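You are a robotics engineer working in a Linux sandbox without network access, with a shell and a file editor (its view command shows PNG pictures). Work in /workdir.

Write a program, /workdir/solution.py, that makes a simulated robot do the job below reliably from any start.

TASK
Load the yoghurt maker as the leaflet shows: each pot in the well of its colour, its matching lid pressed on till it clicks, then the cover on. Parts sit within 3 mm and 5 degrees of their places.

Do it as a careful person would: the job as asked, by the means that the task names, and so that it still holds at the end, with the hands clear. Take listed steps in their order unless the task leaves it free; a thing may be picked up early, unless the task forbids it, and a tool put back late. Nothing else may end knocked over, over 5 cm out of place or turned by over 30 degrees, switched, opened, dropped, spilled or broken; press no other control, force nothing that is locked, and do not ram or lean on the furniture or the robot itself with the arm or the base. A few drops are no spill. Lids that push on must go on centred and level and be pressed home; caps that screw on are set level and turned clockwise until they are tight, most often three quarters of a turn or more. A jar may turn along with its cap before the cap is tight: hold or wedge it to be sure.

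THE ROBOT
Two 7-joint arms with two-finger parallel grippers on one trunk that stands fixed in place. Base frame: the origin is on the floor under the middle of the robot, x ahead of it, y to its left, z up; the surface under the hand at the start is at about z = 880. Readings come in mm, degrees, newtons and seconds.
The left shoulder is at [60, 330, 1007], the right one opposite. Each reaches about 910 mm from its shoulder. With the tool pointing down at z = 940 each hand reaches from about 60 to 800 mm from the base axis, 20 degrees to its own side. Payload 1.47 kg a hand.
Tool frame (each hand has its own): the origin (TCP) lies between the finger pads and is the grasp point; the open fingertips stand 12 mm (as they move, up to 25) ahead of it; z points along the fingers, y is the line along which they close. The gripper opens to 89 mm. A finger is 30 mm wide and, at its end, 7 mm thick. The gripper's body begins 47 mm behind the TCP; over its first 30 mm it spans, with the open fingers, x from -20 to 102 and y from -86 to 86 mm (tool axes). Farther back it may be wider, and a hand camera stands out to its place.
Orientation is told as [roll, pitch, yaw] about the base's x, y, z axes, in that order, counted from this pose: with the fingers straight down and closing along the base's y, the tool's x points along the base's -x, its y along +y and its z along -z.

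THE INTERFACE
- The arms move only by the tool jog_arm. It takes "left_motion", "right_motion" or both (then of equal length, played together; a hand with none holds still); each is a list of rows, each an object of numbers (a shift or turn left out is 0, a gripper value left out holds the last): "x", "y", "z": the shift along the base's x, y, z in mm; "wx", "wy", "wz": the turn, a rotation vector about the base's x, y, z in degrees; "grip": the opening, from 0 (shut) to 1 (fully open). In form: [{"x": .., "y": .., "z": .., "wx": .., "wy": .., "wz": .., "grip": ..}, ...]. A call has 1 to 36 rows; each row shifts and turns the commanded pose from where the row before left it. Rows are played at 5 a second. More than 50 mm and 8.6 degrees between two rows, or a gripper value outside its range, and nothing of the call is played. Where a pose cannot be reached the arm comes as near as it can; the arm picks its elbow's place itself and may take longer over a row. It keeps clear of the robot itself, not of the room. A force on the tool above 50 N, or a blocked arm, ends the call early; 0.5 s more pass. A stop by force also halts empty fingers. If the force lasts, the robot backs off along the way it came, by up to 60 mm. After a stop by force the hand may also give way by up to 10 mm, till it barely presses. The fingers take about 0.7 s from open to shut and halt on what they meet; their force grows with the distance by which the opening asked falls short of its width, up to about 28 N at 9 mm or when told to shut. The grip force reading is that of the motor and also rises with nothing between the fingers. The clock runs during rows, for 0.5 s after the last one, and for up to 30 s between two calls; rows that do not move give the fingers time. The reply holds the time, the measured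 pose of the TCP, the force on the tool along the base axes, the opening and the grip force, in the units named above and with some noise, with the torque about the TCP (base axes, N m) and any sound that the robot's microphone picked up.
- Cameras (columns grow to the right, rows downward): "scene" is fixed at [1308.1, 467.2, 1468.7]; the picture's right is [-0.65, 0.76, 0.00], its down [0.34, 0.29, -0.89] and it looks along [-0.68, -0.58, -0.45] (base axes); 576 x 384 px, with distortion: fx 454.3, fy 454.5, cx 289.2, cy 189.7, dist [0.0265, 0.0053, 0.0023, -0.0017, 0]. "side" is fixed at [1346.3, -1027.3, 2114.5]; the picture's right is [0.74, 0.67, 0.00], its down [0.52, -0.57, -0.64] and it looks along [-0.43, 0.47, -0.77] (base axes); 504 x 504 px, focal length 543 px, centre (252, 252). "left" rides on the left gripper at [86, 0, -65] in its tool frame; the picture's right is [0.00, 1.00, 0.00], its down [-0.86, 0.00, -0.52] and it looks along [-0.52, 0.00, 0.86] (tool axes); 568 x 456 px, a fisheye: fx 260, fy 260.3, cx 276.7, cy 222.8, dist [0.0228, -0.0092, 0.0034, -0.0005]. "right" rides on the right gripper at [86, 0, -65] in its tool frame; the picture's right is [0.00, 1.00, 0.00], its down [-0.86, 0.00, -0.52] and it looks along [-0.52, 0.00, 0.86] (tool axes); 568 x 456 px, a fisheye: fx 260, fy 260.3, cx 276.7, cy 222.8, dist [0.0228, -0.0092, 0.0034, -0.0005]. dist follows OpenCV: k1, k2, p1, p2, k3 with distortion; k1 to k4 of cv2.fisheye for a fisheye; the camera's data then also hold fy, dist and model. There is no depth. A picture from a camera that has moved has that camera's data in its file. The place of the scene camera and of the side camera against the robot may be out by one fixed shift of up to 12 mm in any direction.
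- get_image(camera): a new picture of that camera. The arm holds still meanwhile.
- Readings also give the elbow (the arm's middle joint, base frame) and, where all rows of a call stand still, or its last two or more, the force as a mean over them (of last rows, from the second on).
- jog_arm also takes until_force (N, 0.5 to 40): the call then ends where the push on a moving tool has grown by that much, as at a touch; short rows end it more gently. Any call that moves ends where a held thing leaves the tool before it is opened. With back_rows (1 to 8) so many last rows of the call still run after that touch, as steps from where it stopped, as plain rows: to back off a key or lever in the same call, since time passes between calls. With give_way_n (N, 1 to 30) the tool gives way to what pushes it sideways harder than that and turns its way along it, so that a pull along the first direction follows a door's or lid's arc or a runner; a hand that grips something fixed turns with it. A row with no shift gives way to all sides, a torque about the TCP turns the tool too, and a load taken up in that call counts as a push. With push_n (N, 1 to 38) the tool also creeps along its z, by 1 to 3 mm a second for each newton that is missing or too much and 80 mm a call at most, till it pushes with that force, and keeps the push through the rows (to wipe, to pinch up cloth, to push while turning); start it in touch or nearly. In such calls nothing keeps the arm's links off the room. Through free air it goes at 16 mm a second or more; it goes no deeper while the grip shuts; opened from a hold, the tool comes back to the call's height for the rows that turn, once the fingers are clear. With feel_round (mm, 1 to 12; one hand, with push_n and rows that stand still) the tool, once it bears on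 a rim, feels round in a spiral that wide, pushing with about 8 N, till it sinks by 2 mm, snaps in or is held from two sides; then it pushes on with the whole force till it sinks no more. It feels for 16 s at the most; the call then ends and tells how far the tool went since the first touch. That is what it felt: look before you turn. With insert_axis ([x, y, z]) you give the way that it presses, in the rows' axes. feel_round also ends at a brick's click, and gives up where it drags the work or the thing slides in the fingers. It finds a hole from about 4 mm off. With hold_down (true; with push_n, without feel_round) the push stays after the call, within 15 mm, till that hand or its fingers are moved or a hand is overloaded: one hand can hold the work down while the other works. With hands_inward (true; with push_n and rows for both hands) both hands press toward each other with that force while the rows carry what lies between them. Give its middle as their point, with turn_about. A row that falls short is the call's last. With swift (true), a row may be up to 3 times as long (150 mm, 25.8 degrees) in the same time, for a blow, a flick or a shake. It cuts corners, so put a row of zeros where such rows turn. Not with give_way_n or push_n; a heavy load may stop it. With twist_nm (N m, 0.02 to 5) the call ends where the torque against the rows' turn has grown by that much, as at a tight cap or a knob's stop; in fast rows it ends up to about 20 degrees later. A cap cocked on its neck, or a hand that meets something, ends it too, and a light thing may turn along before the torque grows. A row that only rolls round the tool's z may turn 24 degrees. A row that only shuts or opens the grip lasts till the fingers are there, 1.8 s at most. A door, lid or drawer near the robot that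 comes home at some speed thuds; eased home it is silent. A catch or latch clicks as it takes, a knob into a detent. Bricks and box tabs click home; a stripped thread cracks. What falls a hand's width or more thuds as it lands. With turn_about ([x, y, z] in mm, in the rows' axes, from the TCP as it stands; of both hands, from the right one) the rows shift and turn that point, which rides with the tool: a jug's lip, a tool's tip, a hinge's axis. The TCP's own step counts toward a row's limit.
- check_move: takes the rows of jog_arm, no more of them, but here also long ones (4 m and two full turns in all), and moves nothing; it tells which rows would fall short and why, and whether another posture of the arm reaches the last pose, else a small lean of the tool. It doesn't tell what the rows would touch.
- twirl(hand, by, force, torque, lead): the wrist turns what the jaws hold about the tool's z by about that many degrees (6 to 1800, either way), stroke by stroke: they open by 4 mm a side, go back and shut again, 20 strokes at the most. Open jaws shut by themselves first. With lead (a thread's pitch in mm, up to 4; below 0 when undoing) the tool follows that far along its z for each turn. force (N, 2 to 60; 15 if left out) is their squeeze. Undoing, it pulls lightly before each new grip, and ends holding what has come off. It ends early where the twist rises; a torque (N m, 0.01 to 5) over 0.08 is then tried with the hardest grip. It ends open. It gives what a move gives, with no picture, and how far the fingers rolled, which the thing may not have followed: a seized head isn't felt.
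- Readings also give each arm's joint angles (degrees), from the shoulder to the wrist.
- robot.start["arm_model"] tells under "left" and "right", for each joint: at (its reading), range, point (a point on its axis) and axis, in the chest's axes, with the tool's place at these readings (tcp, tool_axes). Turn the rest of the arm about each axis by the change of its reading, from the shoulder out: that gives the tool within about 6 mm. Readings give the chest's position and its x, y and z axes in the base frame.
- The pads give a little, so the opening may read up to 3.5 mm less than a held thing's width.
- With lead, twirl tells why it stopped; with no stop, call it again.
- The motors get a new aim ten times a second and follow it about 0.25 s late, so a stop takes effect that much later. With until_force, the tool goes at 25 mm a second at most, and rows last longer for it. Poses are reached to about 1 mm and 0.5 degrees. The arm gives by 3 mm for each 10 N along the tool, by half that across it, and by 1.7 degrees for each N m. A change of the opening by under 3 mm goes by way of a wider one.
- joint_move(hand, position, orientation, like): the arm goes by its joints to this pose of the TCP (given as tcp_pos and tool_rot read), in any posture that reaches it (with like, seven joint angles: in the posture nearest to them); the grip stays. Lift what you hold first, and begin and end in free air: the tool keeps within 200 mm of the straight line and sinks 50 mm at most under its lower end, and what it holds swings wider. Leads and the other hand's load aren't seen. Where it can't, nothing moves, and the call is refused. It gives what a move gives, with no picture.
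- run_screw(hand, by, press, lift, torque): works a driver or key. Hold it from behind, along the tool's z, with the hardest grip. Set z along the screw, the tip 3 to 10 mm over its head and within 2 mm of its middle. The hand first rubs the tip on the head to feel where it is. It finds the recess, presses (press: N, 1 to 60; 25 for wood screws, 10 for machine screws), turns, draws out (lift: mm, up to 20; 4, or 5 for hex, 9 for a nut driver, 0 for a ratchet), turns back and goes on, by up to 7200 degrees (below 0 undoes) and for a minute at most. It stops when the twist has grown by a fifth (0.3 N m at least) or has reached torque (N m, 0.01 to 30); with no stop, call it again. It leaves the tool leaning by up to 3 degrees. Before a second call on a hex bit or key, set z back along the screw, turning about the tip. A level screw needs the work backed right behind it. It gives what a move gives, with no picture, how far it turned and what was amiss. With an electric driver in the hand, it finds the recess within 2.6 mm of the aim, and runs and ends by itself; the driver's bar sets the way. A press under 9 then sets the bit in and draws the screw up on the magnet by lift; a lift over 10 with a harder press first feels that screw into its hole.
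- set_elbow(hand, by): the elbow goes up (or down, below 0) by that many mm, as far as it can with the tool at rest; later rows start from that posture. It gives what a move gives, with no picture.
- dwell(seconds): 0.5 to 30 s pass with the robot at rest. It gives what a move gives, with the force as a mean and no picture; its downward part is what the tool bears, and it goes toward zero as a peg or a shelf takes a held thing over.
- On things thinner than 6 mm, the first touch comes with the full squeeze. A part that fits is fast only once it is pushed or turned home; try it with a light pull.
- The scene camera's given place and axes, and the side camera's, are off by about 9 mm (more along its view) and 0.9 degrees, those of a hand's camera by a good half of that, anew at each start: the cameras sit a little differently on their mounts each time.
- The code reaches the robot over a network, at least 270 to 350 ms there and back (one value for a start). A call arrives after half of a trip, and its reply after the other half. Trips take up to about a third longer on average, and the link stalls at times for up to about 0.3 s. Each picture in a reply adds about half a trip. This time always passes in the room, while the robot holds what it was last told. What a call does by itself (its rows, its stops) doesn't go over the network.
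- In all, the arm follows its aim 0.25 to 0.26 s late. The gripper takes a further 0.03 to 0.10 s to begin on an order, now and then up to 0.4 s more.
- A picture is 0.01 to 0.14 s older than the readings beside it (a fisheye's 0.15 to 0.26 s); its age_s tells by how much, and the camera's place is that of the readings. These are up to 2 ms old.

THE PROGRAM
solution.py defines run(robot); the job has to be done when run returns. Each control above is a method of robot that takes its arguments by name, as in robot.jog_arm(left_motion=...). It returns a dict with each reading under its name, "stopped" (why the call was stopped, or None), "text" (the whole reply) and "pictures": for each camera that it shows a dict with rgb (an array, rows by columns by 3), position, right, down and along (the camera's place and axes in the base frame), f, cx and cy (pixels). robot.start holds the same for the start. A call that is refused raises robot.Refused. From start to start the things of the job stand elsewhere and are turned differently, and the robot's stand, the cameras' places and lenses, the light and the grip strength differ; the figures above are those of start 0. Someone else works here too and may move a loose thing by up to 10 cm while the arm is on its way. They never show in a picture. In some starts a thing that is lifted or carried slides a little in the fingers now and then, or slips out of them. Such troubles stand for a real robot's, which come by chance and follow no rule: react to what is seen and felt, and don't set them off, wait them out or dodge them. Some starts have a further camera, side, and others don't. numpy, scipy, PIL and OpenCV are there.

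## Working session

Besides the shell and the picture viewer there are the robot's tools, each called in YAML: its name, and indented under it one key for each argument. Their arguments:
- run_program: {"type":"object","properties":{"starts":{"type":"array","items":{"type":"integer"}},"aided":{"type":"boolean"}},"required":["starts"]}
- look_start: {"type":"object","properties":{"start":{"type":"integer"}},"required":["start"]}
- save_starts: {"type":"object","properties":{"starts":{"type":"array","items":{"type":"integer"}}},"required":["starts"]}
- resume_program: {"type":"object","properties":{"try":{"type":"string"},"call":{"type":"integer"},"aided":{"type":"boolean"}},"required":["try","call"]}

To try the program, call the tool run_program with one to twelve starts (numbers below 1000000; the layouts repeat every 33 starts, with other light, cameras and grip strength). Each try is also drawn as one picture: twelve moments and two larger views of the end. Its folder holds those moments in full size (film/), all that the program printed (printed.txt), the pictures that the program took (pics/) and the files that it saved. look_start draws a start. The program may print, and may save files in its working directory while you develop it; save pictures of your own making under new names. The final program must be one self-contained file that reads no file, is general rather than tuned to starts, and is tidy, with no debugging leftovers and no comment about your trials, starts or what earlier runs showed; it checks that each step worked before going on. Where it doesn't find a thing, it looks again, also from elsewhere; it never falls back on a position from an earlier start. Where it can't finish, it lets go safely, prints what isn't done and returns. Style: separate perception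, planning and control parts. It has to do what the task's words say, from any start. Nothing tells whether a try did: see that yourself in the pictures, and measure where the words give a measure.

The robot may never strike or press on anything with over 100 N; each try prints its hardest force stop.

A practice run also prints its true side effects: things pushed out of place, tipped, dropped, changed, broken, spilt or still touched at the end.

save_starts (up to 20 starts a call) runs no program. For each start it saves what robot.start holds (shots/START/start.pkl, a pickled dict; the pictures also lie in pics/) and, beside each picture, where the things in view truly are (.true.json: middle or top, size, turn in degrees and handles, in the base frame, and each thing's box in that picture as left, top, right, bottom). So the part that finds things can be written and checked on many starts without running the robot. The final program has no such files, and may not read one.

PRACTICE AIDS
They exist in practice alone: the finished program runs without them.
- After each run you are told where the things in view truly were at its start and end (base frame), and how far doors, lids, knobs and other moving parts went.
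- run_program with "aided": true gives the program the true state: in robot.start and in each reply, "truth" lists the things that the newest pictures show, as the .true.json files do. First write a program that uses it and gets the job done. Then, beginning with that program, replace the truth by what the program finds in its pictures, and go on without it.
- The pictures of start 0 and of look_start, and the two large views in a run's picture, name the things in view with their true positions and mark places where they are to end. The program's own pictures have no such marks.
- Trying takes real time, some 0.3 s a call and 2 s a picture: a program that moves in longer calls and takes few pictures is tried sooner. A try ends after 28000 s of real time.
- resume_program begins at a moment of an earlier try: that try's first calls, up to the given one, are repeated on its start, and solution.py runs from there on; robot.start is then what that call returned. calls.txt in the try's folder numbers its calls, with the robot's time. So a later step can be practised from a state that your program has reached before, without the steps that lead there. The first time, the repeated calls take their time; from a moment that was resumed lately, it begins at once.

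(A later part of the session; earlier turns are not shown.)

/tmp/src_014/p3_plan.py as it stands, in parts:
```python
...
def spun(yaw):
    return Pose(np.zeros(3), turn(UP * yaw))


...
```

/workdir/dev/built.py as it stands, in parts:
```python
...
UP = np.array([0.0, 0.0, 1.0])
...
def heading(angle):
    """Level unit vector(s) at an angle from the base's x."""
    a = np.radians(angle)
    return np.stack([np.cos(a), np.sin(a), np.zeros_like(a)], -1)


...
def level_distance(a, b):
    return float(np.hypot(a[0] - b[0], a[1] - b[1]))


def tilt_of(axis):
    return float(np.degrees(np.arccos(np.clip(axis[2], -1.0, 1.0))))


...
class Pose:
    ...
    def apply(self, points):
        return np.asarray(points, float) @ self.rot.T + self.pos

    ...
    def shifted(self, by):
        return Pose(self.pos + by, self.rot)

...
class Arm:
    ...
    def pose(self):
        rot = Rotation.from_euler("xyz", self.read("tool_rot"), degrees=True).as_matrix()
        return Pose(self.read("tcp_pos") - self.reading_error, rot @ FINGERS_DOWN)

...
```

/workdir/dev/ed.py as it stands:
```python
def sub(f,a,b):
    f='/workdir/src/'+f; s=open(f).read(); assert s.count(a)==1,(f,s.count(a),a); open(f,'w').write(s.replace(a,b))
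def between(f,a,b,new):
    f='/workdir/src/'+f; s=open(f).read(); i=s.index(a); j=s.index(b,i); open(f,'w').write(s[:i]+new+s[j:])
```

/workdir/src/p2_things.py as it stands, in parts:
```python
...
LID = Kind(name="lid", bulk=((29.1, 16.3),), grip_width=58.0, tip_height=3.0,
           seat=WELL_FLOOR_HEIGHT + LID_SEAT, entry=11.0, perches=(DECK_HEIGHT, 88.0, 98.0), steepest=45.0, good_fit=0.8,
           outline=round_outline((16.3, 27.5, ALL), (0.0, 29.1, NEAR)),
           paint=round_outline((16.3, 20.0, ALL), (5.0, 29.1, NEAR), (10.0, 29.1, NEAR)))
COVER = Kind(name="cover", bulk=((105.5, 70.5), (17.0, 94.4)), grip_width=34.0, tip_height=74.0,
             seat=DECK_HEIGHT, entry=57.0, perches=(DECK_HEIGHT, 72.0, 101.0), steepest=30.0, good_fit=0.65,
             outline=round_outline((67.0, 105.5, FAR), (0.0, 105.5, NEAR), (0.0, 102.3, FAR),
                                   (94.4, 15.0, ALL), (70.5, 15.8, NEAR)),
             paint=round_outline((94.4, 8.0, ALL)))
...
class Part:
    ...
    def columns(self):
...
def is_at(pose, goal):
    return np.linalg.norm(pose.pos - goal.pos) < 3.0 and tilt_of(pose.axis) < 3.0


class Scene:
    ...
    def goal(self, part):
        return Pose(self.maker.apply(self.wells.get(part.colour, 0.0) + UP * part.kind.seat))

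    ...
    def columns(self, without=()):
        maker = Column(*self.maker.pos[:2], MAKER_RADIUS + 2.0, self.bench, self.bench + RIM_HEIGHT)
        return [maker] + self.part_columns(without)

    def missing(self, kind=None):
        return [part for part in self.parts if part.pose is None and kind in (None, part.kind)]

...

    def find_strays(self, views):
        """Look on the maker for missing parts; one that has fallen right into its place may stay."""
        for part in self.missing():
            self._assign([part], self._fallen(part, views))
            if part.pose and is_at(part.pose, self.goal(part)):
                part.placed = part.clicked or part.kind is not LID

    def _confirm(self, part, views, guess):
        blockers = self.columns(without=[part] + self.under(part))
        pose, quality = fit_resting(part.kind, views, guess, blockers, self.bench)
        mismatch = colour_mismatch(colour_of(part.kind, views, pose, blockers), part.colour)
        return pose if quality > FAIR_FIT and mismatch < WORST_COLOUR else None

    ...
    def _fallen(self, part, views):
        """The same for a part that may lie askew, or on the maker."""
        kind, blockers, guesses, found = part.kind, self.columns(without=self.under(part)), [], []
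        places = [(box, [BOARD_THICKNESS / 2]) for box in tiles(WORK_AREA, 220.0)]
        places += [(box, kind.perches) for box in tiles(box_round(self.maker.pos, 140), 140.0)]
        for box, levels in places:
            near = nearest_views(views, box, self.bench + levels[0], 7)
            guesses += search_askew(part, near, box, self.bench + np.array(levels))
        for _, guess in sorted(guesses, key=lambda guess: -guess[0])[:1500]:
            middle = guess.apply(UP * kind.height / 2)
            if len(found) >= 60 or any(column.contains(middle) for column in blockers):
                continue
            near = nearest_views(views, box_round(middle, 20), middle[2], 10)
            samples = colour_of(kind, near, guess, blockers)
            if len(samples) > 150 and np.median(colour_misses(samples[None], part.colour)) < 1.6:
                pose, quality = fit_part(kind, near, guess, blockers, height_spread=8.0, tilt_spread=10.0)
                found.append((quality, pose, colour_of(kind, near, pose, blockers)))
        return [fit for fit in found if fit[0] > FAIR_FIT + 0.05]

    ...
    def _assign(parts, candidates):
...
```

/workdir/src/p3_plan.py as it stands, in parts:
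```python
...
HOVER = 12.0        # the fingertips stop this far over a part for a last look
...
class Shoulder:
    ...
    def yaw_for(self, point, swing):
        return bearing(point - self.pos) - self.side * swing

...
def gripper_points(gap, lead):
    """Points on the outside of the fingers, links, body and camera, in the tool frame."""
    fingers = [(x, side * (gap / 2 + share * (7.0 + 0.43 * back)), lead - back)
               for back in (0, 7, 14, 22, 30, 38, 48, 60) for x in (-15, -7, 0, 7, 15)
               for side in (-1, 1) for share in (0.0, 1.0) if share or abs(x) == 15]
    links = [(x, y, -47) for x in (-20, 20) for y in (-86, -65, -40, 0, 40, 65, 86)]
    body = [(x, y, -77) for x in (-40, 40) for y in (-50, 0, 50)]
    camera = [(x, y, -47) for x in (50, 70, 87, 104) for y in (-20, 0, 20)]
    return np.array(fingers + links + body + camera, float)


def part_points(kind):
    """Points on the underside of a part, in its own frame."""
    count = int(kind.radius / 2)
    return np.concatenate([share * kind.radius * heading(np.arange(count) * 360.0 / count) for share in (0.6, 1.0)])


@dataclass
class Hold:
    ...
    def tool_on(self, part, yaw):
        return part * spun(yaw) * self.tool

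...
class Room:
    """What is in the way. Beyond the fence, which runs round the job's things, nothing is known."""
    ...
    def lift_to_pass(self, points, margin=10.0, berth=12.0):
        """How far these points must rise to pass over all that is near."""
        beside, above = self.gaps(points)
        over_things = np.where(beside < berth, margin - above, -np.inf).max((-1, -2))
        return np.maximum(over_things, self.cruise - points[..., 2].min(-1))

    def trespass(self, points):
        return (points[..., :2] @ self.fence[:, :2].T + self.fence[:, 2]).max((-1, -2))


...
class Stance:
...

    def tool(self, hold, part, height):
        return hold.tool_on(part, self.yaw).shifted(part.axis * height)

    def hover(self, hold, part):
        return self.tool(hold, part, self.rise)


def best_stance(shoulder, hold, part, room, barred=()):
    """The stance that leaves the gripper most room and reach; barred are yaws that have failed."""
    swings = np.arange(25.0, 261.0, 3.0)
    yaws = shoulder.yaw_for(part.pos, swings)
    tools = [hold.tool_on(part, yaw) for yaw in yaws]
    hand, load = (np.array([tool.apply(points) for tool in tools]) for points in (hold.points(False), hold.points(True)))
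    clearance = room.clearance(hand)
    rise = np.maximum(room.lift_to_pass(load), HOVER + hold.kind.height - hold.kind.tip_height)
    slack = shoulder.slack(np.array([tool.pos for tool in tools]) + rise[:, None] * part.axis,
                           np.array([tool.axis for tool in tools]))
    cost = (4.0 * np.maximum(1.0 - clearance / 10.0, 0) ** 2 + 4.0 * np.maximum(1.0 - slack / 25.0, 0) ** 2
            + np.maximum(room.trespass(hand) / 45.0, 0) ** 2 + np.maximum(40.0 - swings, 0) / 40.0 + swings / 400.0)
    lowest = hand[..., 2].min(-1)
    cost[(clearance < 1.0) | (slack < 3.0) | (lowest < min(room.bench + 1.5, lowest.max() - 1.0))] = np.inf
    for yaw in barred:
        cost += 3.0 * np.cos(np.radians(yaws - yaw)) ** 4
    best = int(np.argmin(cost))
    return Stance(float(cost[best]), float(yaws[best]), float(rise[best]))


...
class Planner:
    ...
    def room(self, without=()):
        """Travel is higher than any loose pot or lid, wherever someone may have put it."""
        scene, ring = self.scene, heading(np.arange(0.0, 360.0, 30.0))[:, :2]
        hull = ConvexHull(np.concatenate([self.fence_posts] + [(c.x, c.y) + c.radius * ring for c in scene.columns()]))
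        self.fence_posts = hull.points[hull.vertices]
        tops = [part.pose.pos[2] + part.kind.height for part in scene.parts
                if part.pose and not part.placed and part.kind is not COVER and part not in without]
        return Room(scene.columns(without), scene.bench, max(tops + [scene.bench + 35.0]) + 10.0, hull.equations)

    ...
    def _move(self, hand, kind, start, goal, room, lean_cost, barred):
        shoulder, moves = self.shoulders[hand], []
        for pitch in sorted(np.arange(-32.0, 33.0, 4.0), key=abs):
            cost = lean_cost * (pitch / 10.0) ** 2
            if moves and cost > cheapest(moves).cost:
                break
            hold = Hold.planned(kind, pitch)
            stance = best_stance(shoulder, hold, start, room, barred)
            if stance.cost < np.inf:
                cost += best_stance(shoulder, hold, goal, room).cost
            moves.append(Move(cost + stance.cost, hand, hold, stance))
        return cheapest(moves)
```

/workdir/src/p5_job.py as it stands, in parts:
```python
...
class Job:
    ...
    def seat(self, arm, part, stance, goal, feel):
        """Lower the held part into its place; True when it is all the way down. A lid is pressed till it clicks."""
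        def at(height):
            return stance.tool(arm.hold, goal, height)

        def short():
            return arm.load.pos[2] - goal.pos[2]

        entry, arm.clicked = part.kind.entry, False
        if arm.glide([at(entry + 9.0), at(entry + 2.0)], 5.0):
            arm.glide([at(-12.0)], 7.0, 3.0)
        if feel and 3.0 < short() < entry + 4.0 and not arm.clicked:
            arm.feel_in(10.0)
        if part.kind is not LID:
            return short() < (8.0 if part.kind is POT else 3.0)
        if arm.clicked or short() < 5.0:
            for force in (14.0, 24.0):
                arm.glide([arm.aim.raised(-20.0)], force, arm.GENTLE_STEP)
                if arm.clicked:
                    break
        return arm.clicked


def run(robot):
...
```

```bash
cd /workdir; cat src/p1_see.py
```

```text
# ======================================================================================
# Perception
# ======================================================================================

CAMERA_ON_TOOL = Pose(np.array([86.3, 0.0, -65.3]), turn([0.0, -31.27, 0.0]) @ turn(UP * 90.0))
FAIR_FIT = 0.45     # the least share of an outline that must lie on edges
SURE_FIT = 0.6      # the same for calibrating a camera
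WEAK_FIT = 0.3      # the same where a part shows just where it was expected
WORST_COLOUR = 3.5  # the most by which a colour may mismatch
HUES = {"red": (0.0, 8.0), "brown": (19.0, 7.0), "yellow": (50.0, 9.0),
        "green": (115.0, 25.0), "blue": (222.0, 25.0)}  # middle, spread
ALL, NEAR, FAR = 0, 1, -1  # the arc of a circle that shows as an edge, as the camera sees it


def colour_misses(image, colour):
    """How unlike a named colour each pixel is; up to about 1.5 for a match."""
    hue, saturation, value = cv2.split(cv2.cvtColor(image, cv2.COLOR_RGB2HSV))
    if not colour:
        return np.zeros_like(hue)
    if colour == "white":
        return saturation / 0.1 + np.maximum(90.0 - value, 0.0) / 15.0
    centre, width = HUES[colour]
    off_hue = np.abs((hue - centre + 180.0) % 360.0 - 180.0) / width
    return off_hue + np.maximum(0.28 - saturation, 0.0) / 0.05 + np.maximum(40.0 - value, 0.0) / 6.0


def colour_mismatch(samples, colour):
    """The same for samples of one surface, of which print or glare may have paled many."""
    if len(samples) < 10:
        return 2.5
    return float(np.quantile(colour_misses(samples[None], colour), 0.5 if colour == "white" else 0.3))


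class Outline:
    """The circular edges of a thing, as points with outward normals in its own frame."""

    def __init__(self, circles):
        points, normals, arcs = [], [], []
        for x, y, z, radius, arc in circles:
            count = 96 if radius > 60 else 40
            out = heading(np.arange(count) * 360.0 / count)
            points.append(np.array([x, y, z]) + radius * out)
            normals.append(out)
            arcs.append(np.full(count, arc))
        self.points, self.normals = np.concatenate(points), np.concatenate(normals)
        self.arcs, self.axis = np.concatenate(arcs), UP

    def posed(self, pose):
        outline = copy.copy(self)
        outline.points, outline.normals, outline.axis = pose.apply(self.points), self.normals @ pose.rot.T, pose.axis
        return outline

    def thinned(self, count):
        outline, every = copy.copy(self), max(len(self.points) // count, 1)
        outline.points, outline.normals, outline.arcs = self.points[::every], self.normals[::every], self.arcs[::every]
        return outline


def round_outline(*circles):
    return Outline([(0.0, 0.0, z, radius, arc) for z, radius, arc in circles])


def arc_shows(arc, facing):
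    """facing: cosine between a wall's normal and the way to the camera."""
    return (arc == ALL) | ((arc == NEAR) & (facing > 0.15)) | ((arc == FAR) & (facing < 0.0))


class View:
    """A picture of a hand's fisheye camera, with the camera's place and the tool's."""

    def __init__(self, picture, gap, mount):
        self.picture, self.gap = picture, gap
        self.smooth = cv2.GaussianBlur(np.asarray(picture["rgb"], np.float32), (0, 0), 0.7)
        self.focal = np.array([picture["f"], picture.get("fy", picture["f"])], float)
        self.centre = np.array([picture["cx"], picture["cy"]], float)
        self.distortion = np.asarray(picture.get("dist", np.zeros(4)), float)
        u, _, vt = np.linalg.svd(np.array([picture[k] for k in ("right", "down", "along")], float).T)
        self.told = Pose(np.array(picture["position"], float), u @ vt)
        self.tool = self.told * CAMERA_ON_TOOL.inverse()
        self.camera = self.mounted(mount).camera
        self.open = self._open_pixels()

    def mounted(self, mount):
        """This view with the camera shifted and turned on its mount."""
        view = copy.copy(self)
        view.camera = self.told * Pose(np.asarray(mount[:3], float), turn(mount[3:]))
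        return view

    def project(self, points):
        q = (np.asarray(points, float) - self.camera.pos) @ self.camera.rot
        off_axis = np.maximum(np.hypot(q[..., 0], q[..., 1]), 1e-9)
        angle = np.arctan2(off_axis, q[..., 2])
        a2, k = angle ** 2, self.distortion
        bent = angle * (1 + a2 * (k[0] + a2 * (k[1] + a2 * (k[2] + a2 * k[3]))))
        return q[..., :2] * (bent / off_axis)[..., None] * self.focal + self.centre

    def _open_pixels(self):
        """1 where the picture shows the room, 0 on the gripper and outside the lens."""
        rows, cols = self.smooth.shape[:2]
        v, u = np.mgrid[:rows, :cols]
        mask = (np.hypot(u - self.centre[0], v - self.centre[1]) < 1.08 * self.focal[0]).astype(np.uint8)
        mask[v > self.centre[1] + 0.58 * self.focal[1]] = 0
        tip, inner = fingertip_lead(self.gap), self.gap / 2
        for side in (-1, 1):
            for sections in (((tip + 1, 8), (tip - 45, 20)), ((tip - 45, 30), (-62, 70))):
                corners = [(x, side * (inner + y), z) for z, thickness in sections
                           for x in (-16, 0, 16) for y in (-0.5, thickness)]
                hull = cv2.convexHull(np.round(self.project(self.tool.apply(corners))).astype(np.int32))
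                cv2.fillConvexPoly(mask, hull, 0)
        mask[[0, -1]] = mask[:, [0, -1]] = 0
        return cv2.erode(mask, np.ones((3, 3), np.uint8))

    @staticmethod
    def sample(image, pixels, method=cv2.INTER_LINEAR):
        grid = np.asarray(pixels, np.float32)
        if grid.ndim == 3:
            return cv2.remap(image, grid, None, method)
        return cv2.remap(image, grid[None], None, method)[0]

    def shows(self, points, blockers=()):
        """Which points are in the open part of the picture and behind none of the columns."""
        seen = self.sample(self.open, self.project(points), cv2.INTER_NEAREST) > 0
        rays = self.camera.pos - points
        rise = np.maximum(rays[..., 2], 1e-6)
        for column in blockers:
            offset = np.array([column.x, column.y]) - points[..., :2]
            first = np.maximum((column.bottom - points[..., 2]) / rise, 0.0)
            last = (column.top - points[..., 2]) / rise
            along = (offset * rays[..., :2]).sum(-1) / np.maximum((rays[..., :2] ** 2).sum(-1), 1e-6)
            miss = np.linalg.norm(offset - rays[..., :2] * np.clip(along, first, last)[..., None], axis=-1)
            seen &= (last <= first) | (miss > column.radius)
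        return seen

    def facing(self, points, normals):
        rays = self.camera.pos - points
        return (rays * normals).sum(-1) / np.linalg.norm(rays, axis=-1)

    def colours_at(self, points, normals, blockers=(), arcs=ALL):
        """The colours of those points that show."""
        seen = self.shows(points, blockers) & arc_shows(arcs, self.facing(points, normals) - 0.15)
        return self.sample(self.smooth, self.project(points))[seen]


class Grid:
    """A level raster over a box (x0, x1, y0, y1): x grows along a row, y from row to row."""

    def __init__(self, box, step):
        self.step, self.origin = step, np.array([box[0], box[2]], float)
        self.x = np.arange(box[0], box[1] + step / 2, step, dtype=np.float32)
        self.y = np.arange(box[2], box[3] + step / 2, step, dtype=np.float32)

    def points(self, z):
        x, y = np.meshgrid(self.x, self.y)
        return np.stack([x, y, np.full_like(x, z)], -1)


def widened(box, by):
    return box[0] - by, box[1] + by, box[2] - by, box[3] + by


def box_round(point, reach):
    return widened((point[0], point[0], point[1], point[1]), reach)


def tiles(box, size):
    """The box cut into equal boxes of at most this size."""
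    x, y = (np.linspace(low, high, int(np.ceil((high - low) / size - 1e-6)) + 1) for low, high in (box[:2], box[2:]))
    return [(*xs, *ys) for xs, ys in product(zip(x, x[1:]), zip(y, y[1:]))]


class EdgeMap:
    """A view laid flat on a level plane, as the strength of its edges in each direction.

    With a colour, only the edges near that colour count.
    """

    DIRECTIONS = 16

    def __init__(self, view, box, z, step=2.0, colour=""):
        self.view, self.z, self.grid = view, z, Grid(box, step)
        points = self.grid.points(z)
        pixels = view.project(points)
        flat = view.sample(view.smooth, pixels)
        rays = view.camera.pos - points
        steep = rays[..., 2] > 0.42 * np.linalg.norm(rays, axis=-1)
        shown = (view.sample(view.open, pixels, cv2.INTER_NEAREST) * steep).astype(np.float32)
        flat = cv2.GaussianBlur(flat, (0, 0), 0.7)
        counted = shown * ndimage.maximum_filter(colour_misses(flat, colour) < 1.3, int(34.0 / step))
        gx, gy = (cv2.Sobel(flat, cv2.CV_32F, *order, scale=1 / 8) for order in ((1, 0), (0, 1)))
        xx, xy, yy = (gx * gx).sum(-1), (gx * gy).sum(-1), (gy * gy).sum(-1)
        self.layers = []  # for each direction: the strength, and where the picture shows the plane
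        for c, s, _ in heading(np.arange(self.DIRECTIONS) * 180.0 / self.DIRECTIONS).tolist():
            across = np.sqrt(np.maximum(c * c * xx + 2 * c * s * xy + s * s * yy, 0))
            along = np.sqrt(np.maximum(s * s * xx - 2 * c * s * xy + c * c * yy, 0))
            self.layers.append(np.dstack([counted * np.maximum(across - 1.5 * along, 0) / (across + 6.0), shown]))

    def match(self, outline, grid, z):
        """For an outline at each place of the grid: edge evidence, and the share that shows.

        The grid must be small if the outline is tilted, for then its edges' directions depend on the place.
        """
        eye, size = self.view.camera.pos, (len(grid.x), len(grid.y))
        rays = (eye - grid.points(z)).astype(np.float32).transpose(2, 0, 1)
        facing = np.tensordot(outline.normals.astype(np.float32), rays, 1)
        facing -= (outline.normals * outline.points).sum(-1)[:, None, None]
        facing /= np.linalg.norm(rays - outline.points.mean(0)[:, None, None], axis=0)
        due = arc_shows(outline.arcs[:, None, None], facing)
        across = np.cross(np.cross(outline.axis, outline.normals), rays.mean((1, 2)) - outline.points)
        directions = np.round(np.arctan2(across[:, 1], across[:, 0]) / np.pi * self.DIRECTIONS).astype(int)
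        scales = (eye[2] - self.z) / (eye[2] - z - outline.points[:, 2:])
        shifts = (eye[:2] + (grid.origin + outline.points[:, :2] - eye[:2]) * scales - self.grid.origin) / self.grid.step
        warps = np.dstack([np.eye(2) * scales[..., None] * grid.step / self.grid.step, shifts])
        sums = np.zeros((*size[::-1], 2), np.float32)
        for k in np.nonzero(due.any((1, 2)))[0]:
            layer = self.layers[directions[k] % self.DIRECTIONS]
            flat = cv2.warpAffine(layer, warps[k], size, flags=cv2.INTER_LINEAR | cv2.WARP_INVERSE_MAP)
            cv2.accumulate(flat, sums, due[k].view(np.uint8))
        evidence, shown, expected = sums[..., 0], sums[..., 1], due.sum(0)
        return evidence / np.maximum(shown, 0.6 * expected + 1e-6), shown / np.maximum(expected, 1)


def match_all(maps, outline, grid, levels):
    """For each level, the mean edge evidence over the maps that show the outline."""
    total = weight = count = 0.0
    for edge_map in maps:
        evidence, share = np.stack([edge_map.match(outline, grid, z) for z in levels], 1)
        counts = np.clip((share - 0.3) / 0.5, 0, 1)
        total, weight, count = total + evidence * counts, weight + counts, count + 1
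    return total / np.maximum(weight, min(count, 1.5))


def peaks(score, grid, count, spacing):
    """The highest local maxima of a score, as (score, x, y)."""
    size = 2 * int(spacing / grid.step) + 1
    rows, cols = np.nonzero((score == ndimage.maximum_filter(score, size)) & (score > 0))
    found = [(float(score[r, c]), float(grid.x[c]), float(grid.y[r])) for r, c in zip(rows, cols)]
    return sorted(found, reverse=True)[:count]


@dataclass
class Edges:
    """Edge pixels found near an outline in one view."""
    points: np.ndarray
    pixels: np.ndarray
    normals: np.ndarray
    sought: int

    def misses(self, view, pose):
        return ((view.project(pose.apply(self.points)) - self.pixels) * self.normals).sum(-1)


def find_edges(view, outline, pose, window, blockers=()):
    """Look for the strongest edge across each point of an outline, within a window in pixels."""
    points, normals = pose.apply(outline.points), outline.normals @ pose.rot.T
    used = arc_shows(outline.arcs, view.facing(points, normals)) & view.shows(points, blockers)
    if not used.any():
        return Edges(np.zeros((0, 3)), np.zeros((0, 2)), np.zeros((0, 2)), 0)
    points, normals = points[used], normals[used]
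    pixels = view.project(points)
    along = view.project(points + 0.1 * np.cross(pose.axis, normals)) - pixels
    along /= np.linalg.norm(along, axis=1, keepdims=True)
    across = along[:, ::-1] * [1, -1]
    steps = np.arange(-window - 2, window + 2.01, 0.5)
    line = pixels[:, None] + across[:, None] * steps[:, None]
    left, middle, right = (view.sample(view.smooth, line + k * along[:, None]) for k in (-1, 0, 1))
    slope = ndimage.gaussian_filter1d((left + middle + right) / 3, 1.2, axis=1, order=1) * 2
    strength = np.linalg.norm(slope, axis=-1)
    askew = np.linalg.norm(right - left, axis=-1) / 2
    peak = np.zeros(strength.shape, bool)
    peak[:, 3:-3] = ((strength[:, 3:-3] >= strength[:, 2:-4]) & (strength[:, 3:-3] > strength[:, 4:-2]))
    peak &= (strength > 1.5) & (strength > 1.7 * askew)
    best = np.argmax(peak * np.sqrt(strength) * np.exp(-0.5 * (steps / window) ** 2), axis=1)
    rows = np.nonzero(peak[np.arange(len(best)), best])[0]
    before, at, after = (strength[rows, best[rows] + k] for k in (-1, 0, 1))
    offset = steps[best[rows]] + 0.25 * (before - after) / (before - 2 * at + after)
    return Edges(outline.points[used][rows], pixels[rows] + across[rows] * offset[:, None],
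                 across[rows], int(used.sum()))


def fit_outline(outline, model, spread, windows, blockers=(), start=None):
    """Fit parameters so that an outline lies on the pictures' edges.

    model(parameters) gives a list of (view, pose); spread is how far each parameter is
    expected to stray from zero. Returns the parameters and the share of the outline that
    has an edge on it.
    """
    spread = np.asarray(spread, float)
    values = np.zeros(len(spread)) if start is None else np.asarray(start, float)
    for window in windows:
        found = [find_edges(view, outline, pose, window, blockers) for view, pose in model(values)]
        for _ in range(3):
            def misses(v):
                return np.concatenate([e.misses(*placed) for e, placed in zip(found, model(v))])
            miss = misses(values)
            slopes = np.stack([(misses(values + 0.01 * unit) - miss) / 0.01 for unit in np.eye(len(values))], 1)
            weighted = slopes.T / (1 + (miss / (0.35 * window)) ** 2) ** 2
            values = values - np.linalg.solve(weighted @ slopes + np.diag(spread ** -2.0),
                                              weighted @ miss + values / spread ** 2)
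    hits = sought = 0
    for view, pose in model(values):
        edges = find_edges(view, outline, pose, 2.0, blockers)
        hits, sought = hits + int((np.abs(edges.misses(view, pose)) < 1.2).sum()), sought + edges.sought
    return values, hits / max(sought, 30)


# ---- the maker

RIM = [(0.0, 0.0, RIM_HEIGHT, MAKER_RADIUS, FAR), (0.0, 0.0, RIM_HEIGHT, RIM_INNER_RADIUS, ALL),
       (0.0, 0.0, DECK_HEIGHT, RIM_INNER_RADIUS, FAR)]
WELL_OFFSETS = WELL_CIRCLE * heading(np.arange(6) * 60.0)
RINGS = [(x, y, DECK_HEIGHT, RING_RADIUS, ALL) for x, y, _ in WELL_OFFSETS]
WELL_MOUTHS = [(x, y, DECK_HEIGHT, WELL_RADIUS, ALL) for x, y, _ in WELL_OFFSETS]
RIM_OUTLINE, WELLS_OUTLINE = Outline(RIM).thinned(140), Outline(RINGS + WELL_MOUTHS).thinned(160)
MAKER_OUTLINE, MAKER_ALL_EDGES = Outline(RIM + RINGS), Outline(RIM + RINGS + WELL_MOUTHS)


def moved_on_bench(pose, dx, dy, spin, dz=0.0):
    return Pose(pose.pos + [dx, dy, dz], turn(UP * spin) @ pose.rot)


def search_maker(views, box, bench):
    """The place where a rim with six rings in it shows best; its yaw is told within a sixth of a turn."""
    maps = [EdgeMap(view, widened(box, 130), bench + DECK_HEIGHT) for view in views]
    grid, options = Grid(box, 3.0), []
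    for _, x, y in peaks(match_all(maps, RIM_OUTLINE, grid, [bench])[0], grid, 4, 30):
        near = Grid(box_round((x, y), 12), 2.0)
        for yaw in np.arange(0.0, 60.0, 3.0):
            score = match_all(maps, WELLS_OUTLINE.posed(spun(yaw)), near, [bench])[0]
            options += [(*peak, yaw) for peak in peaks(score, near, 1, 30)]
    if not options:
        return None
    _, x, y, yaw = max(options)
    return Pose(np.array([x, y, bench]), turn(UP * yaw))


def fit_maker(views, guess, blockers=(), height_spread=0.5):
    def model(v):
        return [(view, moved_on_bench(guess, *v)) for view in views]
    spread = (10, 10, 5, height_spread)
    rough, _ = fit_outline(MAKER_ALL_EDGES, model, spread, (4, 3, 2), blockers)
    values, quality = fit_outline(MAKER_OUTLINE, model, spread, (2, 1.5), blockers, rough)
    return moved_on_bench(guess, *values), quality


def sight_maker(view, maker):
    """Where the maker seems to be to a camera whose mount is not known yet."""
    edge_map = EdgeMap(view, box_round(maker.pos, 170), maker.pos[2] + DECK_HEIGHT, 1.5)
    grid, levels = Grid(box_round(maker.pos, 36), 1.5), maker.pos[2] + np.arange(-20.0, 21.0, 4.0)
    scores = match_all([edge_map], MAKER_ALL_EDGES.thinned(250).posed(Pose(np.zeros(3), maker.rot)), grid, levels)
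    options = [(*peak, z) for z, score in zip(levels, scores) for peak in peaks(score, grid, 1, 30)]
    fits = [fit_maker([view], Pose(np.array(place), maker.rot), height_spread=6.0)
            for _, *place in sorted(options, reverse=True)[:3]]
    return max(fits, key=lambda fit: fit[1], default=(maker, 0.0))


def calibrate(views, maker, maker_spread):
    """Find how a camera sits on its mount from views of the maker; returns mount, maker and quality."""
    sightings = []
    for view in views:
        pose, quality = sight_maker(view, maker)
        if quality > 0.5:
            sightings.append((view, pose, view.shows(pose.apply(MAKER_OUTLINE.points))))
    if len(sightings) < 2:
        return np.zeros(6), maker, 0.0
    spread = np.r_[5.0, 5.0, 8.0, 0.6, 0.6, 0.6, maker_spread]

    def model(v):
        return [(view.mounted(v[:6]), moved_on_bench(maker, *v[6:])) for view, _, _ in sightings]

    def misses(v):
        return np.concatenate([v / spread] + [
            (moved.project(place.apply(MAKER_OUTLINE.points[seen]))
             - view.project(pose.apply(MAKER_OUTLINE.points[seen]))).ravel() / 4
            for (moved, place), (view, pose, seen) in zip(model(v), sightings)])

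    rough = least_squares(misses, np.zeros(10), loss="soft_l1").x
    values, quality = fit_outline(MAKER_OUTLINE, model, spread, (3, 2, 1.5, 1.5), start=rough)
    return values[:6], moved_on_bench(maker, *values[6:]), quality
```

```bash
cd /workdir/dev; cat mock.py; echo ------; cat faults.py; echo -----; cat ed.py mk.sh rec.py
```

```text
"""Kinematic mock with true perception: checks reach, joint stops and clearance of whole plans."""
import sys,time,os; sys.path.insert(0,'/workdir/dev')
from lib import *
from ik import Chain
from t_plan import world,FL
class Mock:
    class Refused(Exception): pass
    def __init__(s,n):
        d,T=load(n); s.T=T; s.d=d; s.C={h:Chain(d['arm_model'][h],np.array(d['chest position'])) for h in ('left','right')}
        s.q={h:np.radians(d[h+'_joint angles']) for h in s.C}; s.gap={h:88.9 for h in s.C}; s.cmd={h:s.C[h].fk(s.q[h])[:2] for h in s.C}
        s.start=dict(s.reply(),**{k:d[k] for k in ('arm_model','chest position','chest axes')}); s.calls=0; s.rows=0; s.worst={}; s.job=None; s.elb=0
        s.obst=[(n,t) for n,t in T.items() if 'yoghurt' not in n and 'pot lid' not in n and 'size' in t]
    def reply(s,stopped=None,**k):
        r=dict(stopped=stopped,text='',clock=0,**k)
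        for h in s.C:
            p,R,P,_=s.C[h].fk(s.q[h]); r[h+'_tcp_pos']=p; r[h+'_tool_rot']=Rot.from_matrix(R@S.FINGERS_DOWN).as_euler('xyz',degrees=True)
            r[h+'_joint angles']=np.degrees(s.q[h]); r[h+'_finger_gap']=s.gap[h]; r[h+'_wrist_force']=[0,0,0]
        return r
    def note(s,k,v,what=''):
        if k not in s.worst or v<s.worst[k][0]: s.worst[k]=(round(float(v)),what,s.calls)
    def set_elbow(s,hand,by):
        s.calls+=1; s.elb+=1; s.q[hand]=s.C[hand].elbow_up(s.q[hand]); return s.reply()
    def jog_arm(s,until_force=None,**k):
        h='left' if 'left_motion' in k else 'right'; s.calls+=1; C=s.C[h]; arm=s.job.arms[h]; rows=k[h+'_motion']; assert 1<=len(rows)<=36
        for r in rows:
            d=np.array([r.get(a,0) for a in 'xyz']); w=np.array([r.get('w'+a,0) for a in 'xyz']); assert np.linalg.norm(d)<=50 and np.linalg.norm(w)<=8.6,(d,w); s.rows+=1
            if 'grip' in r: s.gap[h]=r['grip']*88.9 if r['grip'] else s.part.kind.grip_width
            p,R=s.cmd[h]
            for _ in range(2): p=p+d/2; R=S.turn(w/2)@R; s.q[h]=C.step(s.q[h],p,R)
            s.cmd[h]=p,R; fp,fR,P,_=C.fk(s.q[h]); tool=S.Pose(fp,fR)
            m=np.degrees(np.minimum(s.q[h]-C.lim[:,0],C.lim[:,1]-s.q[h])); s.note('joint',m.min(),f'{h[0]}J{m.argmin()+1}'); s.note('miss',-np.linalg.norm(fp-p)); s.note('elbow z',P[3][2])
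            pts=arm.hold.points(True) if arm.hold else S.gripper_points(s.gap[h],S.fingertip_lead(s.gap[h])); pts=tool.apply(pts)
            for n,t in s.obst:
                l=np.abs((pts-t['centre'])@S.turn([0,0,t.get('yaw',0)]))-np.array(t['size'])/2; s.note('thing',np.linalg.norm(np.maximum(l,0),axis=1).min(),n)
            if s.job.scene and np.linalg.norm(d[:2])>3: s.note('travel',s.job.planner.room([s.part] if arm.hold or until_force else []).clearance(pts),str(s.part))
            if until_force and arm.hold:
                foot=arm.hold.part_in(tool).pos; sc=s.job.scene
                inside=S.level_distance(foot,sc.maker.pos)<100; floor=sc.goal(s.part).pos[2] if inside else 880
                if foot[2]<floor:
                    s.cmd[h]=p+[0,0,floor-foot[2]],R; s.q[h]=C.step(s.q[h],*s.cmd[h]); return s.reply('touch',**(dict(heard=['snap']) if inside and until_force>10 else {}))
        return s.reply()
def simulate(n):
    M=Mock(n); c,wells,P,T=world(n); M.part=None; out=[]
    class V:
        def __init__(s,pic=None,gap=0,mount=None,tool=None): s.tool=tool; s.picture=None; s.gap=0
        def mounted(s,m): return s
    S.View=V; S.Arm.look=lambda a:V(tool=a.pose); mk=S.Pose(c)
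    S.search_maker=lambda *a:mk; S.calibrate=lambda *a:(np.zeros(6),mk,1.); S.well_colours=lambda *a:{k:w-c for k,w in wells.items()}
    def find(sc,views):
        for p in sc.parts:
            if p.pose is None: p.pose=P[p.kind,p.colour or None]
        sc.spots=S.Grid(S.HANDOVER_AREA,10).points(880).reshape(-1,3); b=T.get('board'); sc.bare_reach=np.clip(np.min([p.pose.pos[0] for p in sc.parts if p.pose.pos[2]>885]+[600])-50-sc.spots[:,0],0,100)
    S.Scene.find_parts=find; S.Scene.find_maker=S.Scene.track_maker=lambda *a,**k:True
    S.Scene.sight=lambda sc,part,v,e:e; S.print=lambda *a:None; S.sight_in_hand=lambda k,v,e:e
    def choose(pl,part,*a):
        m=CH(pl,part,*a); M.part=part; pit=round(S.yaw_and_lean(m.hold.tool.rot)[1][1])
        if m.spot or pit or m.cost>3 or m.hand=='left': out.append(f"{part.kind.name[0]}{part.colour[:3]}{'>' if m.spot else ':'}{m.hand[0]}{pit or ''}({m.cost:.1f})")
        return m
    S.Planner.choose=choose
    job=M.job=S.Job(M)
    try: job.run(); res='done'
    except (S.GiveUp,S.Trouble) as e: res='FAIL '+str(e)
    print(n,res,M.calls,'calls',M.elb,'elbow',M.rows,'rows',' '.join(f'{k}={v[0]}{"/"+v[1] if v[1] else ""}@{v[2]}' for k,v in M.worst.items()),*(out if os.environ.get('V') else []),flush=True)
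CH=S.Planner.choose
if __name__=='__main__':
    for n in map(int,sys.argv[1:]): simulate(n)
------

# ---- deliberate faults, to exercise the recovery code
import os as _os, re as _re
_FAULTS = {
 0: {'yellow pot': 'hover', 'brown pot': 'offset', 'red lid': 'hover', 'white lid': 'offset', 'cover': 'hover'},
 1: {'red pot': 'mid', 'blue pot': 'belief', 'yellow lid': 'mid', 'green lid': 'near30', 'cover': 'mid'},
 2: {'white pot': 'near8', 'yellow lid': 'near8', 'blue lid': 'near15', 'cover': 'lift'},
 3: {'green pot': 'hover', 'red lid': 'centre', 'cover': 'near15'},
 4: {'brown pot': 'lift', 'white lid': 'near50', 'brown lid': 'hover', 'cover': 'offset'},
 5: {'yellow pot': 'near30'},
 6: {'yellow pot': 'centre', 'blue lid': 'centre'},
 7: {'green pot': 'near15', 'red lid': 'belief', 'green lid': 'near70', 'cover': 'near50'},
}
def _inject():
    for i in range(99):
        try: _os.mkdir(f'/tmp/fault_{i}'); break
        except FileExistsError: pass
    faults = dict(_FAULTS[i % len(_FAULTS)]); print('faults', faults)
    place, seat, count = Job.place, Job.seat, {}
    def drop(arm):
        hold, arm.hold = arm.hold, None
        arm.jog([{'grip': (hold.kind.grip_width + 8) / FULL_OPENING}]); arm.hold = hold
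        arm.jog([{'grip': 0.0}])
    def faulty_place(job, arm, part):
        f = faults.get(str(part), '')
        if f and f != 'offset':
            del faults[str(part)]; room, goal = job.planner.room(without=[part]), job.scene.goal(part)
            if f == 'belief':
                job.scene.set_maker(moved_on_bench(job.scene.maker, 30, 25, 10)); return place(job, arm, part)
            if f != 'lift':
                end = best_stance(arm.shoulder, arm.hold, goal, room).hover(arm.hold, goal)
                back = (arm.load.pos - goal.pos) * [1, 1, 0]; d = np.linalg.norm(back)
                path = transit(arm.shoulder, arm.aim, end, arm.hold.points(True), room, 4.0)
                want = {'hover': 0, 'mid': max(d * 0.7, min(d, 200)), 'centre': 0}.get(f) if not f.startswith('near') else float(f[4:])
                target = min(path, key=lambda p: abs(level_distance(p.pos, end.pos) - want))
                if f == 'centre': target = end.shifted((job.scene.maker.pos - goal.pos) * [.9, .9, 0])
                arm.travel(target, room)
            print('drop', part, f, (arm.load.pos - goal.pos).round()); drop(arm)
        place(job, arm, part)
    def faulty_seat(job, arm, part, stance, goal, feel):
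        if faults.get(str(part)) == 'offset':
            goal = goal.shifted([3.0, 2.5, 0.0]); count[part] = count.get(part, 0) + 1
            if count[part] == 2: del faults[str(part)]
        return seat(job, arm, part, stance, goal, feel)
    Job.place, Job.seat = faulty_place, faulty_seat
_run2 = run
def run(robot):
    _inject(); _run2(robot)
-----
def sub(f,a,b):
    f='/workdir/src/'+f; s=open(f).read(); assert s.count(a)==1,(f,s.count(a),a); open(f,'w').write(s.replace(a,b))
def between(f,a,b,new):
    f='/workdir/src/'+f; s=open(f).read(); i=s.index(a); j=s.index(b,i); open(f,'w').write(s[:i]+new+s[j:])
#!/bin/bash
cd /workdir
case "$1" in
final) cat src/p*.py > solution.py;;
faults) cat src/p*.py dev/rec.py dev/faults.py > solution.py;;
*) cat src/p*.py dev/rec.py > solution.py;;
esac
python3 -m py_compile solution.py && rm -rf __pycache__; python3 -m pyflakes solution.py 2>/dev/null; wc -l solution.py


# ---- development wrapper
import pickle as _pickle, time as _time, traceback as _tb, resource as _res
_run = run
_FL = dict(yellow='lemon', red='strawberry', white='plain', brown='chocolate', blue='blueberry', green='pistachio')
class _Rec:
    def __init__(s, robot):
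        s.r = robot; s.start = robot.start; s.Refused = robot.Refused; s.n = 0; s.truth = {}
        s.log = [('start', {}, s.slim(robot.start))]
    def slim(s, rep):
        d = dict(rep)
        for t in d.get('truth', []): s.truth[t['name']] = dict(t, n=s.n)
        if d.get('pictures'): d['pictures'] = {c: {k: v for k, v in p.items() if k != 'rgb'} for c, p in d['pictures'].items()}
        return d
    def __getattr__(s, name):
        def call(**k):
            rep = getattr(s.r, name)(**k); s.n += 1
            s.log.append((name, k, s.slim(rep))); return rep
        return call
def _spy(rec):
    G = globals(); out = open('fits.txt', 'w', buffering=1); np.set_printoptions(precision=1, suppress=True, linewidth=220)
    last, cur, rec.fits = {}, [None], []
    def say(*a): print(rec.n, *a, file=out)
    def terr(part, pose):
        t = rec.truth.get('yoghurt maker cover' if part.kind is COVER else _FL[part.colour] + ' yoghurt pot' if part.kind is POT else part.colour + ' pot lid')
        return f"tilt {tilt_of(pose.axis):.1f}" + (f"/{t['tilt']} err {pose.apply([0, 0, part.kind.height / 2]) - t['centre']}" + ('' if t['n'] == rec.n else ' (old)') if t else f" at {pose.pos}")
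    def wrap(owner, name, after):
        f = owner[name] if isinstance(owner, dict) else getattr(owner, name)
        def g(*a, **k):
            r = f(*a, **k); after(r, *a, **k); return r
        owner.__setitem__(name, g) if isinstance(owner, dict) else setattr(owner, name, g)
    def keep(what, part, view, e, r):
        rec.fits.append(dict(n=rec.n, what=what, part=str(part), gap=view.gap, camera=(view.camera.pos, view.camera.rot), expected=(e.pos, e.rot), pose=(last['pose'].pos, last['pose'].rot), q=last['q']))
        say(what, part, 'OK' if r else 'NONE', f"q {last['q']:.2f} d", last['pose'].pos - e.pos, terr(part, last['pose']), f"col {colour_mismatch(last['rgb'], part.colour):.1f}" if what == 'sight' else '')
    wrap(G, 'best_fit', lambda r, *a, **k: last.update(pose=r[0], q=r[1]))
    wrap(G, 'colour_of', lambda r, *a, **k: last.update(rgb=r))
    wrap(G, 'fit_maker', lambda r, *a, **k: last.update(maker=r))
    wrap(G, 'calibrate', lambda r, *a, **k: say('calib', r[0].round(3).tolist(), r[1].pos, f'q {r[2]:.2f}'))
    wrap(G, 'sight_in_hand', lambda r, kind, view, e, *a: keep(' hand', cur[0], view, e, r))
    wrap(Scene, 'sight', lambda r, sc, part, view, e: keep('sight', part, view, e, r))
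    wrap(Scene, 'track_maker', lambda r, sc, *a: say('  maker', r, f"q {last['maker'][1]:.2f}", sc.maker.pos, round(bearing(sc.maker.rot[:, 0]), 1)))
    wrap(Scene, 'find_parts', lambda r, sc, *a: say('found', *[f'\n     {p}: ' + (terr(p, p.pose) if p.pose else 'MISSING') for p in sc.parts if not p.placed]))
    def plan(m, pl, part, *a):
        cur[0] = part; say('plan', part, m.hand, f'cost {m.cost:.1f} pitch {yaw_and_lean(m.hold.tool.rot)[1][1]:.0f}', 'spot' if m.spot else '')
    wrap(Planner, 'choose', plan)
    wrap(Job, 'seat', lambda r, job, arm, part, stance, goal, feel: say('  seat', part, r, 'off', arm.load.pos - goal.pos, arm.clicked))
    wrap(Scene, 'find_strays', lambda r, sc, *a: say('strays', *[f'\n     {p}: ' + (terr(p, p.pose) if p.pose else 'MISSING') + str(p.placed) for p in sc.parts]))
def run(robot):
    rec = _Rec(robot); t0 = _time.time(); _spy(rec)
    try: _run(rec)
    except Exception: _tb.print_exc()
    finally:
        _pickle.dump(rec.log, open('log.pkl', 'wb')); _pickle.dump(rec.fits, open('fits.pkl', 'wb'))
        print('real', round(_time.time() - t0), 'cpu', round(_time.process_time()), 'MB', _res.getrusage(_res.RUSAGE_SELF).ru_maxrss // 1024)
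```

```bash
cd /workdir/dev; cat > e1.py <<'EOF'
from ed import *
# planning for parts that lie askew
sub('p3_plan.py','''    camera = [(x, y, -47) for x in (50, 70, 87, 104) for y in (-20, 0, 20)]
''','''    camera = [(x, y, -47) for x in (50, 70, 87, 104) for y in (-20, 0, 20)]
''')
between('p3_plan.py','def part_points(kind):','@dataclass\nclass Hold','''def part_points(kind):
    """Points on the underside and the top edge of a part, in its own frame."""
    ring = heading(np.linspace(0.0, 360.0, int(kind.radius / 2), endpoint=False))
    return np.concatenate([kind.radius * ring, 0.6 * kind.radius * ring, kind.bulk[-1][0] * ring + UP * kind.height])


''')
between('p3_plan.py','    def tool(self, hold, part, height):','    def hover','''    def tool(self, hold, part, height):
        """The tool over its grip on the part: as nearly straight up as the fingers can slide off it."""
        jaws = (part * spun(self.yaw)).rot[:, 1]
        way_out = UP - jaws[2] * jaws
        return hold.tool_on(part, self.yaw).shifted(height * way_out / np.linalg.norm(way_out))

''')
between('p3_plan.py','    swings = np.arange(25.0, 261.0, 3.0)','    for yaw in barred:','''    swings = np.arange(25.0, 261.0, 3.0)
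    yaws = shoulder.yaw_for(part.pos, swings)
    tools = [hold.tool_on(part, yaw) for yaw in yaws]
    places, axes = np.array([tool.pos for tool in tools]), np.array([tool.axis for tool in tools])
    hand, load = (np.array([tool.apply(points) for tool in tools]) for points in map(hold.points, (False, True)))
    clearance, lowest, lean = room.clearance(hand), hand[..., 2].min(-1), np.degrees(np.arccos(-axes[:, 2].clip(-1, 1)))
    rise = np.maximum(room.lift_to_pass(load), HOVER + hold.kind.height - hold.kind.tip_height)
    slack = shoulder.slack(places + rise[:, None] * UP, axes)
    wants = [2.0 - clearance / 5.0, 2.0 - slack / 12.5, room.trespass(hand) / 45.0, (lean - 32.0) / 12.0]
    cost = (np.maximum(wants, 0) ** 2).sum(0) + np.maximum(40.0 - swings, 0) / 40.0 + swings / 400.0
    floor = np.clip(lowest.max() - 1.0, room.bench - 4.0, room.bench + 1.5)
    cost[(clearance < 1.0) | (slack < 3.0) | (lowest < floor) | (lean > 52.0)] = np.inf
''')
between('p3_plan.py','        tops = [part.pose.pos[2]','        return Room(','''        loose = [part for part in scene.parts if part.pose and not part.placed and part not in without]
        tops = [part.columns()[0].top for part in loose if part.kind is not COVER]
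''')
sub('p3_plan.py','''        for pitch in sorted(np.arange(-32.0, 33.0, 4.0), key=abs):
''','''        most = 8 + int(tilt_of(start.axis) / 25.0)
        for pitch in sorted(4.0 * np.arange(-most, most + 1), key=abs):
''')
sub('p2_things.py','len(found) >= 60','len(found) >= 80')
between('p2_things.py','    def find_strays(self, views):','    def _confirm','''    def find_strays(self, views):
        """Search for missing parts that lie askew or on the maker. One that sits right in its place stays there."""
        for part in self.missing():
            self._assign([part], self._fallen(part, views))
            if part.pose and part.kind is LID:
                part.placed = part.clicked and level_distance(part.pose.pos, self.goal(part).pos) < 10.0
            elif part.pose:
                part.placed = is_at(part.pose, self.goal(part))

''')
sub('p5_job.py','''                if arm.clicked:
                    break
        return arm.clicked
''','''                if arm.clicked:
                    break
        part.clicked = arm.clicked
        return part.clicked
''')
EOF
python3 e1.py; cat t_plan.py | head -30; cat lib.py | head -30; python3 - <<'EOF'
import pickle
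for i in range(3):
    d=pickle.load(open(f'/workdir/dev/stray{i}.pkl','rb')) if 0 else None
EOF
cat t20.py
```

```text
import sys,time; sys.path.insert(0,'dev')
from lib import *
FL=dict(yellow='lemon',red='strawberry',white='plain',brown='chocolate',blue='blueberry',green='pistachio')
ORDER=['yellow','green','blue','brown','white','red']
SH=dict(right=S.Shoulder(np.array([60,-330,1007.])),left=S.Shoulder(np.array([60,330,1007.])))
def world(s):
    d,T=load(s); t=T['yoghurt maker']; a=np.radians(t['yaw']); c=np.array(t['centre'])+3*np.array([-np.sin(a),np.cos(a),0]); c[2]=880
    wells={col:c+72*S.heading(t['yaw']+120+60*i) for i,col in enumerate(ORDER)}
    P={}
    for col in ORDER:
        for K,n in ((S.POT,FL[col]+' yoghurt pot'),(S.LID,col+' pot lid')):
            P[K,col]=S.Pose(np.array(T[n]['centre'])-[0,0,K.height/2])
    P[S.COVER,None]=S.Pose(np.array(T['yoghurt maker cover']['centre'])-[0,0,47])
    return c,wells,P,T
def cols(c,P,skip):
    C=[S.Column(*c[:2],114,880,930)]
    for k,p in P.items():
        if k==skip or (skip[0] is S.LID and k==(S.POT,skip[1])): continue
        K=k[0]
        if K is S.COVER: C+=[S.Column(*p.pos[:2],106,880,950),S.Column(*p.pos[:2],17,880,975)]
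        else: C.append(S.Column(*p.pos[:2],K.radius,p.pos[2],p.pos[2]+K.height))
    return C
if __name__=='__main__':
  for s in map(int,sys.argv[1:]):
    c,wells,P,T=world(s); t0=time.time()
    pts=np.concatenate([p.pos+k[0].radius*S.heading(np.arange(0,360,30.)) for k,p in P.items()]+[c+112*S.heading(np.arange(0,360,30.))]+[[h.pos] for h in SH.values()])
    fence=S.ConvexHull(pts[:,:2]).equations
    out=[]; done=set()
    steps=[(K,g) for K in (S.POT,S.LID) for g in S.LEAFLET_GROUPS]+[(S.COVER,(None,))]
    for K,g in steps:
import sys, glob, json, pickle, numpy as np, cv2, types
sys.path.insert(0,'/workdir/dev')
src=''.join(open(f).read() for f in sorted(glob.glob('/workdir/src/p*.py')))
open('/workdir/dev/built.py','w').write(src)
import built as S
from geo import load, loadpic
from scipy.spatial.transform import Rotation as Rot
np.set_printoptions(precision=2,suppress=True,linewidth=200)
def toolpose(d,h): return S.Pose(np.array(d[h+'_tcp_pos']),Rot.from_euler('xyz',d[h+'_tool_rot'],degrees=True).as_matrix()@S.FINGERS_DOWN)
def startview(d,h,m=np.zeros(6)): return S.View(d['pictures'][h],d[h+'_finger_gap'],m)
def draw(view,items,z=2,mask=True):
    im=np.array(view.picture["rgb"],np.float32)
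    if mask: im[view.open==0]=im[view.open==0]*.6+[0,0,90]
    im=cv2.resize(im.astype(np.uint8)[:,:,::-1],None,fx=z,fy=z,interpolation=cv2.INTER_CUBIC)
    for o,p,*c in items:
        P=p.apply(o.points); ok=S.arc_shows(o.arcs,view.facing(P,o.normals@p.rot.T))
        for q in view.project(P[ok]): cv2.circle(im,tuple(np.round((q*z+(z-1)/2)*16).astype(int)),16,c[0] if c else (255,0,255),-1,16,4)
    return im
def tile(ims,cols,out='/workdir/v/a.png'):
    ims=list(ims)
    while len(ims)%cols: ims.append(np.zeros_like(ims[0]))
    cv2.imwrite(out,np.vstack([np.hstack(ims[i:i+cols]) for i in range(0,len(ims),cols)]))
STARTS=sorted(int(p.split('/')[-1]) for p in glob.glob('/workdir/shots/*'))
def loadviews(run):
    V=pickle.load(open(f'/workdir/runs/{run}/views.pkl','rb'))
    return V
def mkview(v,m=np.zeros(6)): return S.View(v['picture'],v['gap'],m)
def survey(s,run='007'):
    C=pickle.load(open(f'/workdir/dev/calib{run}.pkl','rb'))[s]
    V=loadviews(f'{run}_start{s}')
from lib import *
import time, replay as _rp
def scene_from_truth(T,M,missing):
    wells={}
    sc=S.Scene(M,wells)
    for p in sc.parts:
        t=T[_rp.tname(p)]
        if str(p)==missing: continue
        p.pose=S.Pose(np.array(t['centre'],float)-[0,0,p.kind.height/2-1.5]); p.placed=p.kind is not S.COVER and S.level_distance(p.pose.pos,M.pos)<80
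    return sc
CASES=[('014_start59',95,161,'white pot'),('014_start61',165,228,'green pot'),('014_start63',80,143,'red pot'),('014_start60',430,495,'blue lid'),('014_start65',268,333,'white lid'),
       ('014_start58',62,126,'yellow pot'),('014_start58',340,405,'red lid'),('014_start58',515,580,'cover'),('014_start64',65,130,'yellow pot')]
if __name__=='__main__':
  ims=[]
  for i in map(int,sys.argv[1:]):
    run,a,b,name=CASES[i]; V,T,M=runviews(run,a,b); sc=scene_from_truth(T,M,name); part=sc.missing()[0]; t=T[_rp.tname(part)]
    t0=time.time(); old=S.FAIR_FIT; S.FAIR_FIT=0; c=sc._fallen(part,V); S.FAIR_FIT=old
    print(run,name,len(V),'true',t['centre'],t['tilt'],f'{time.time()-t0:.0f}s')
    rows=[(q,np.linalg.norm(p.apply([0,0,part.kind.height/2])-t['centre']),S.tilt_of(p.axis),S.colour_mismatch(s,part.colour),k) for k,(q,p,s) in enumerate(c)]
    for r in sorted(rows,reverse=True)[:2]+sorted([r for r in rows if r[1]>5],reverse=True)[:2]: print('   q %.2f err %.1f tilt %.0f col %.1f rank %d'%r)
    print('   best false at',[c[r[4]][1].pos for r in sorted([r for r in rows if r[1]>5],reverse=True)[:1]],'first good rank',min([r[4] for r in rows if r[1]<5],default=None))
    if c: pickle.dump([(p.pos,p.rot) for q,p,s in sorted(c,key=lambda x:-x[0])][0],open(f'/tmp/stray{i}.pkl','wb'))
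```

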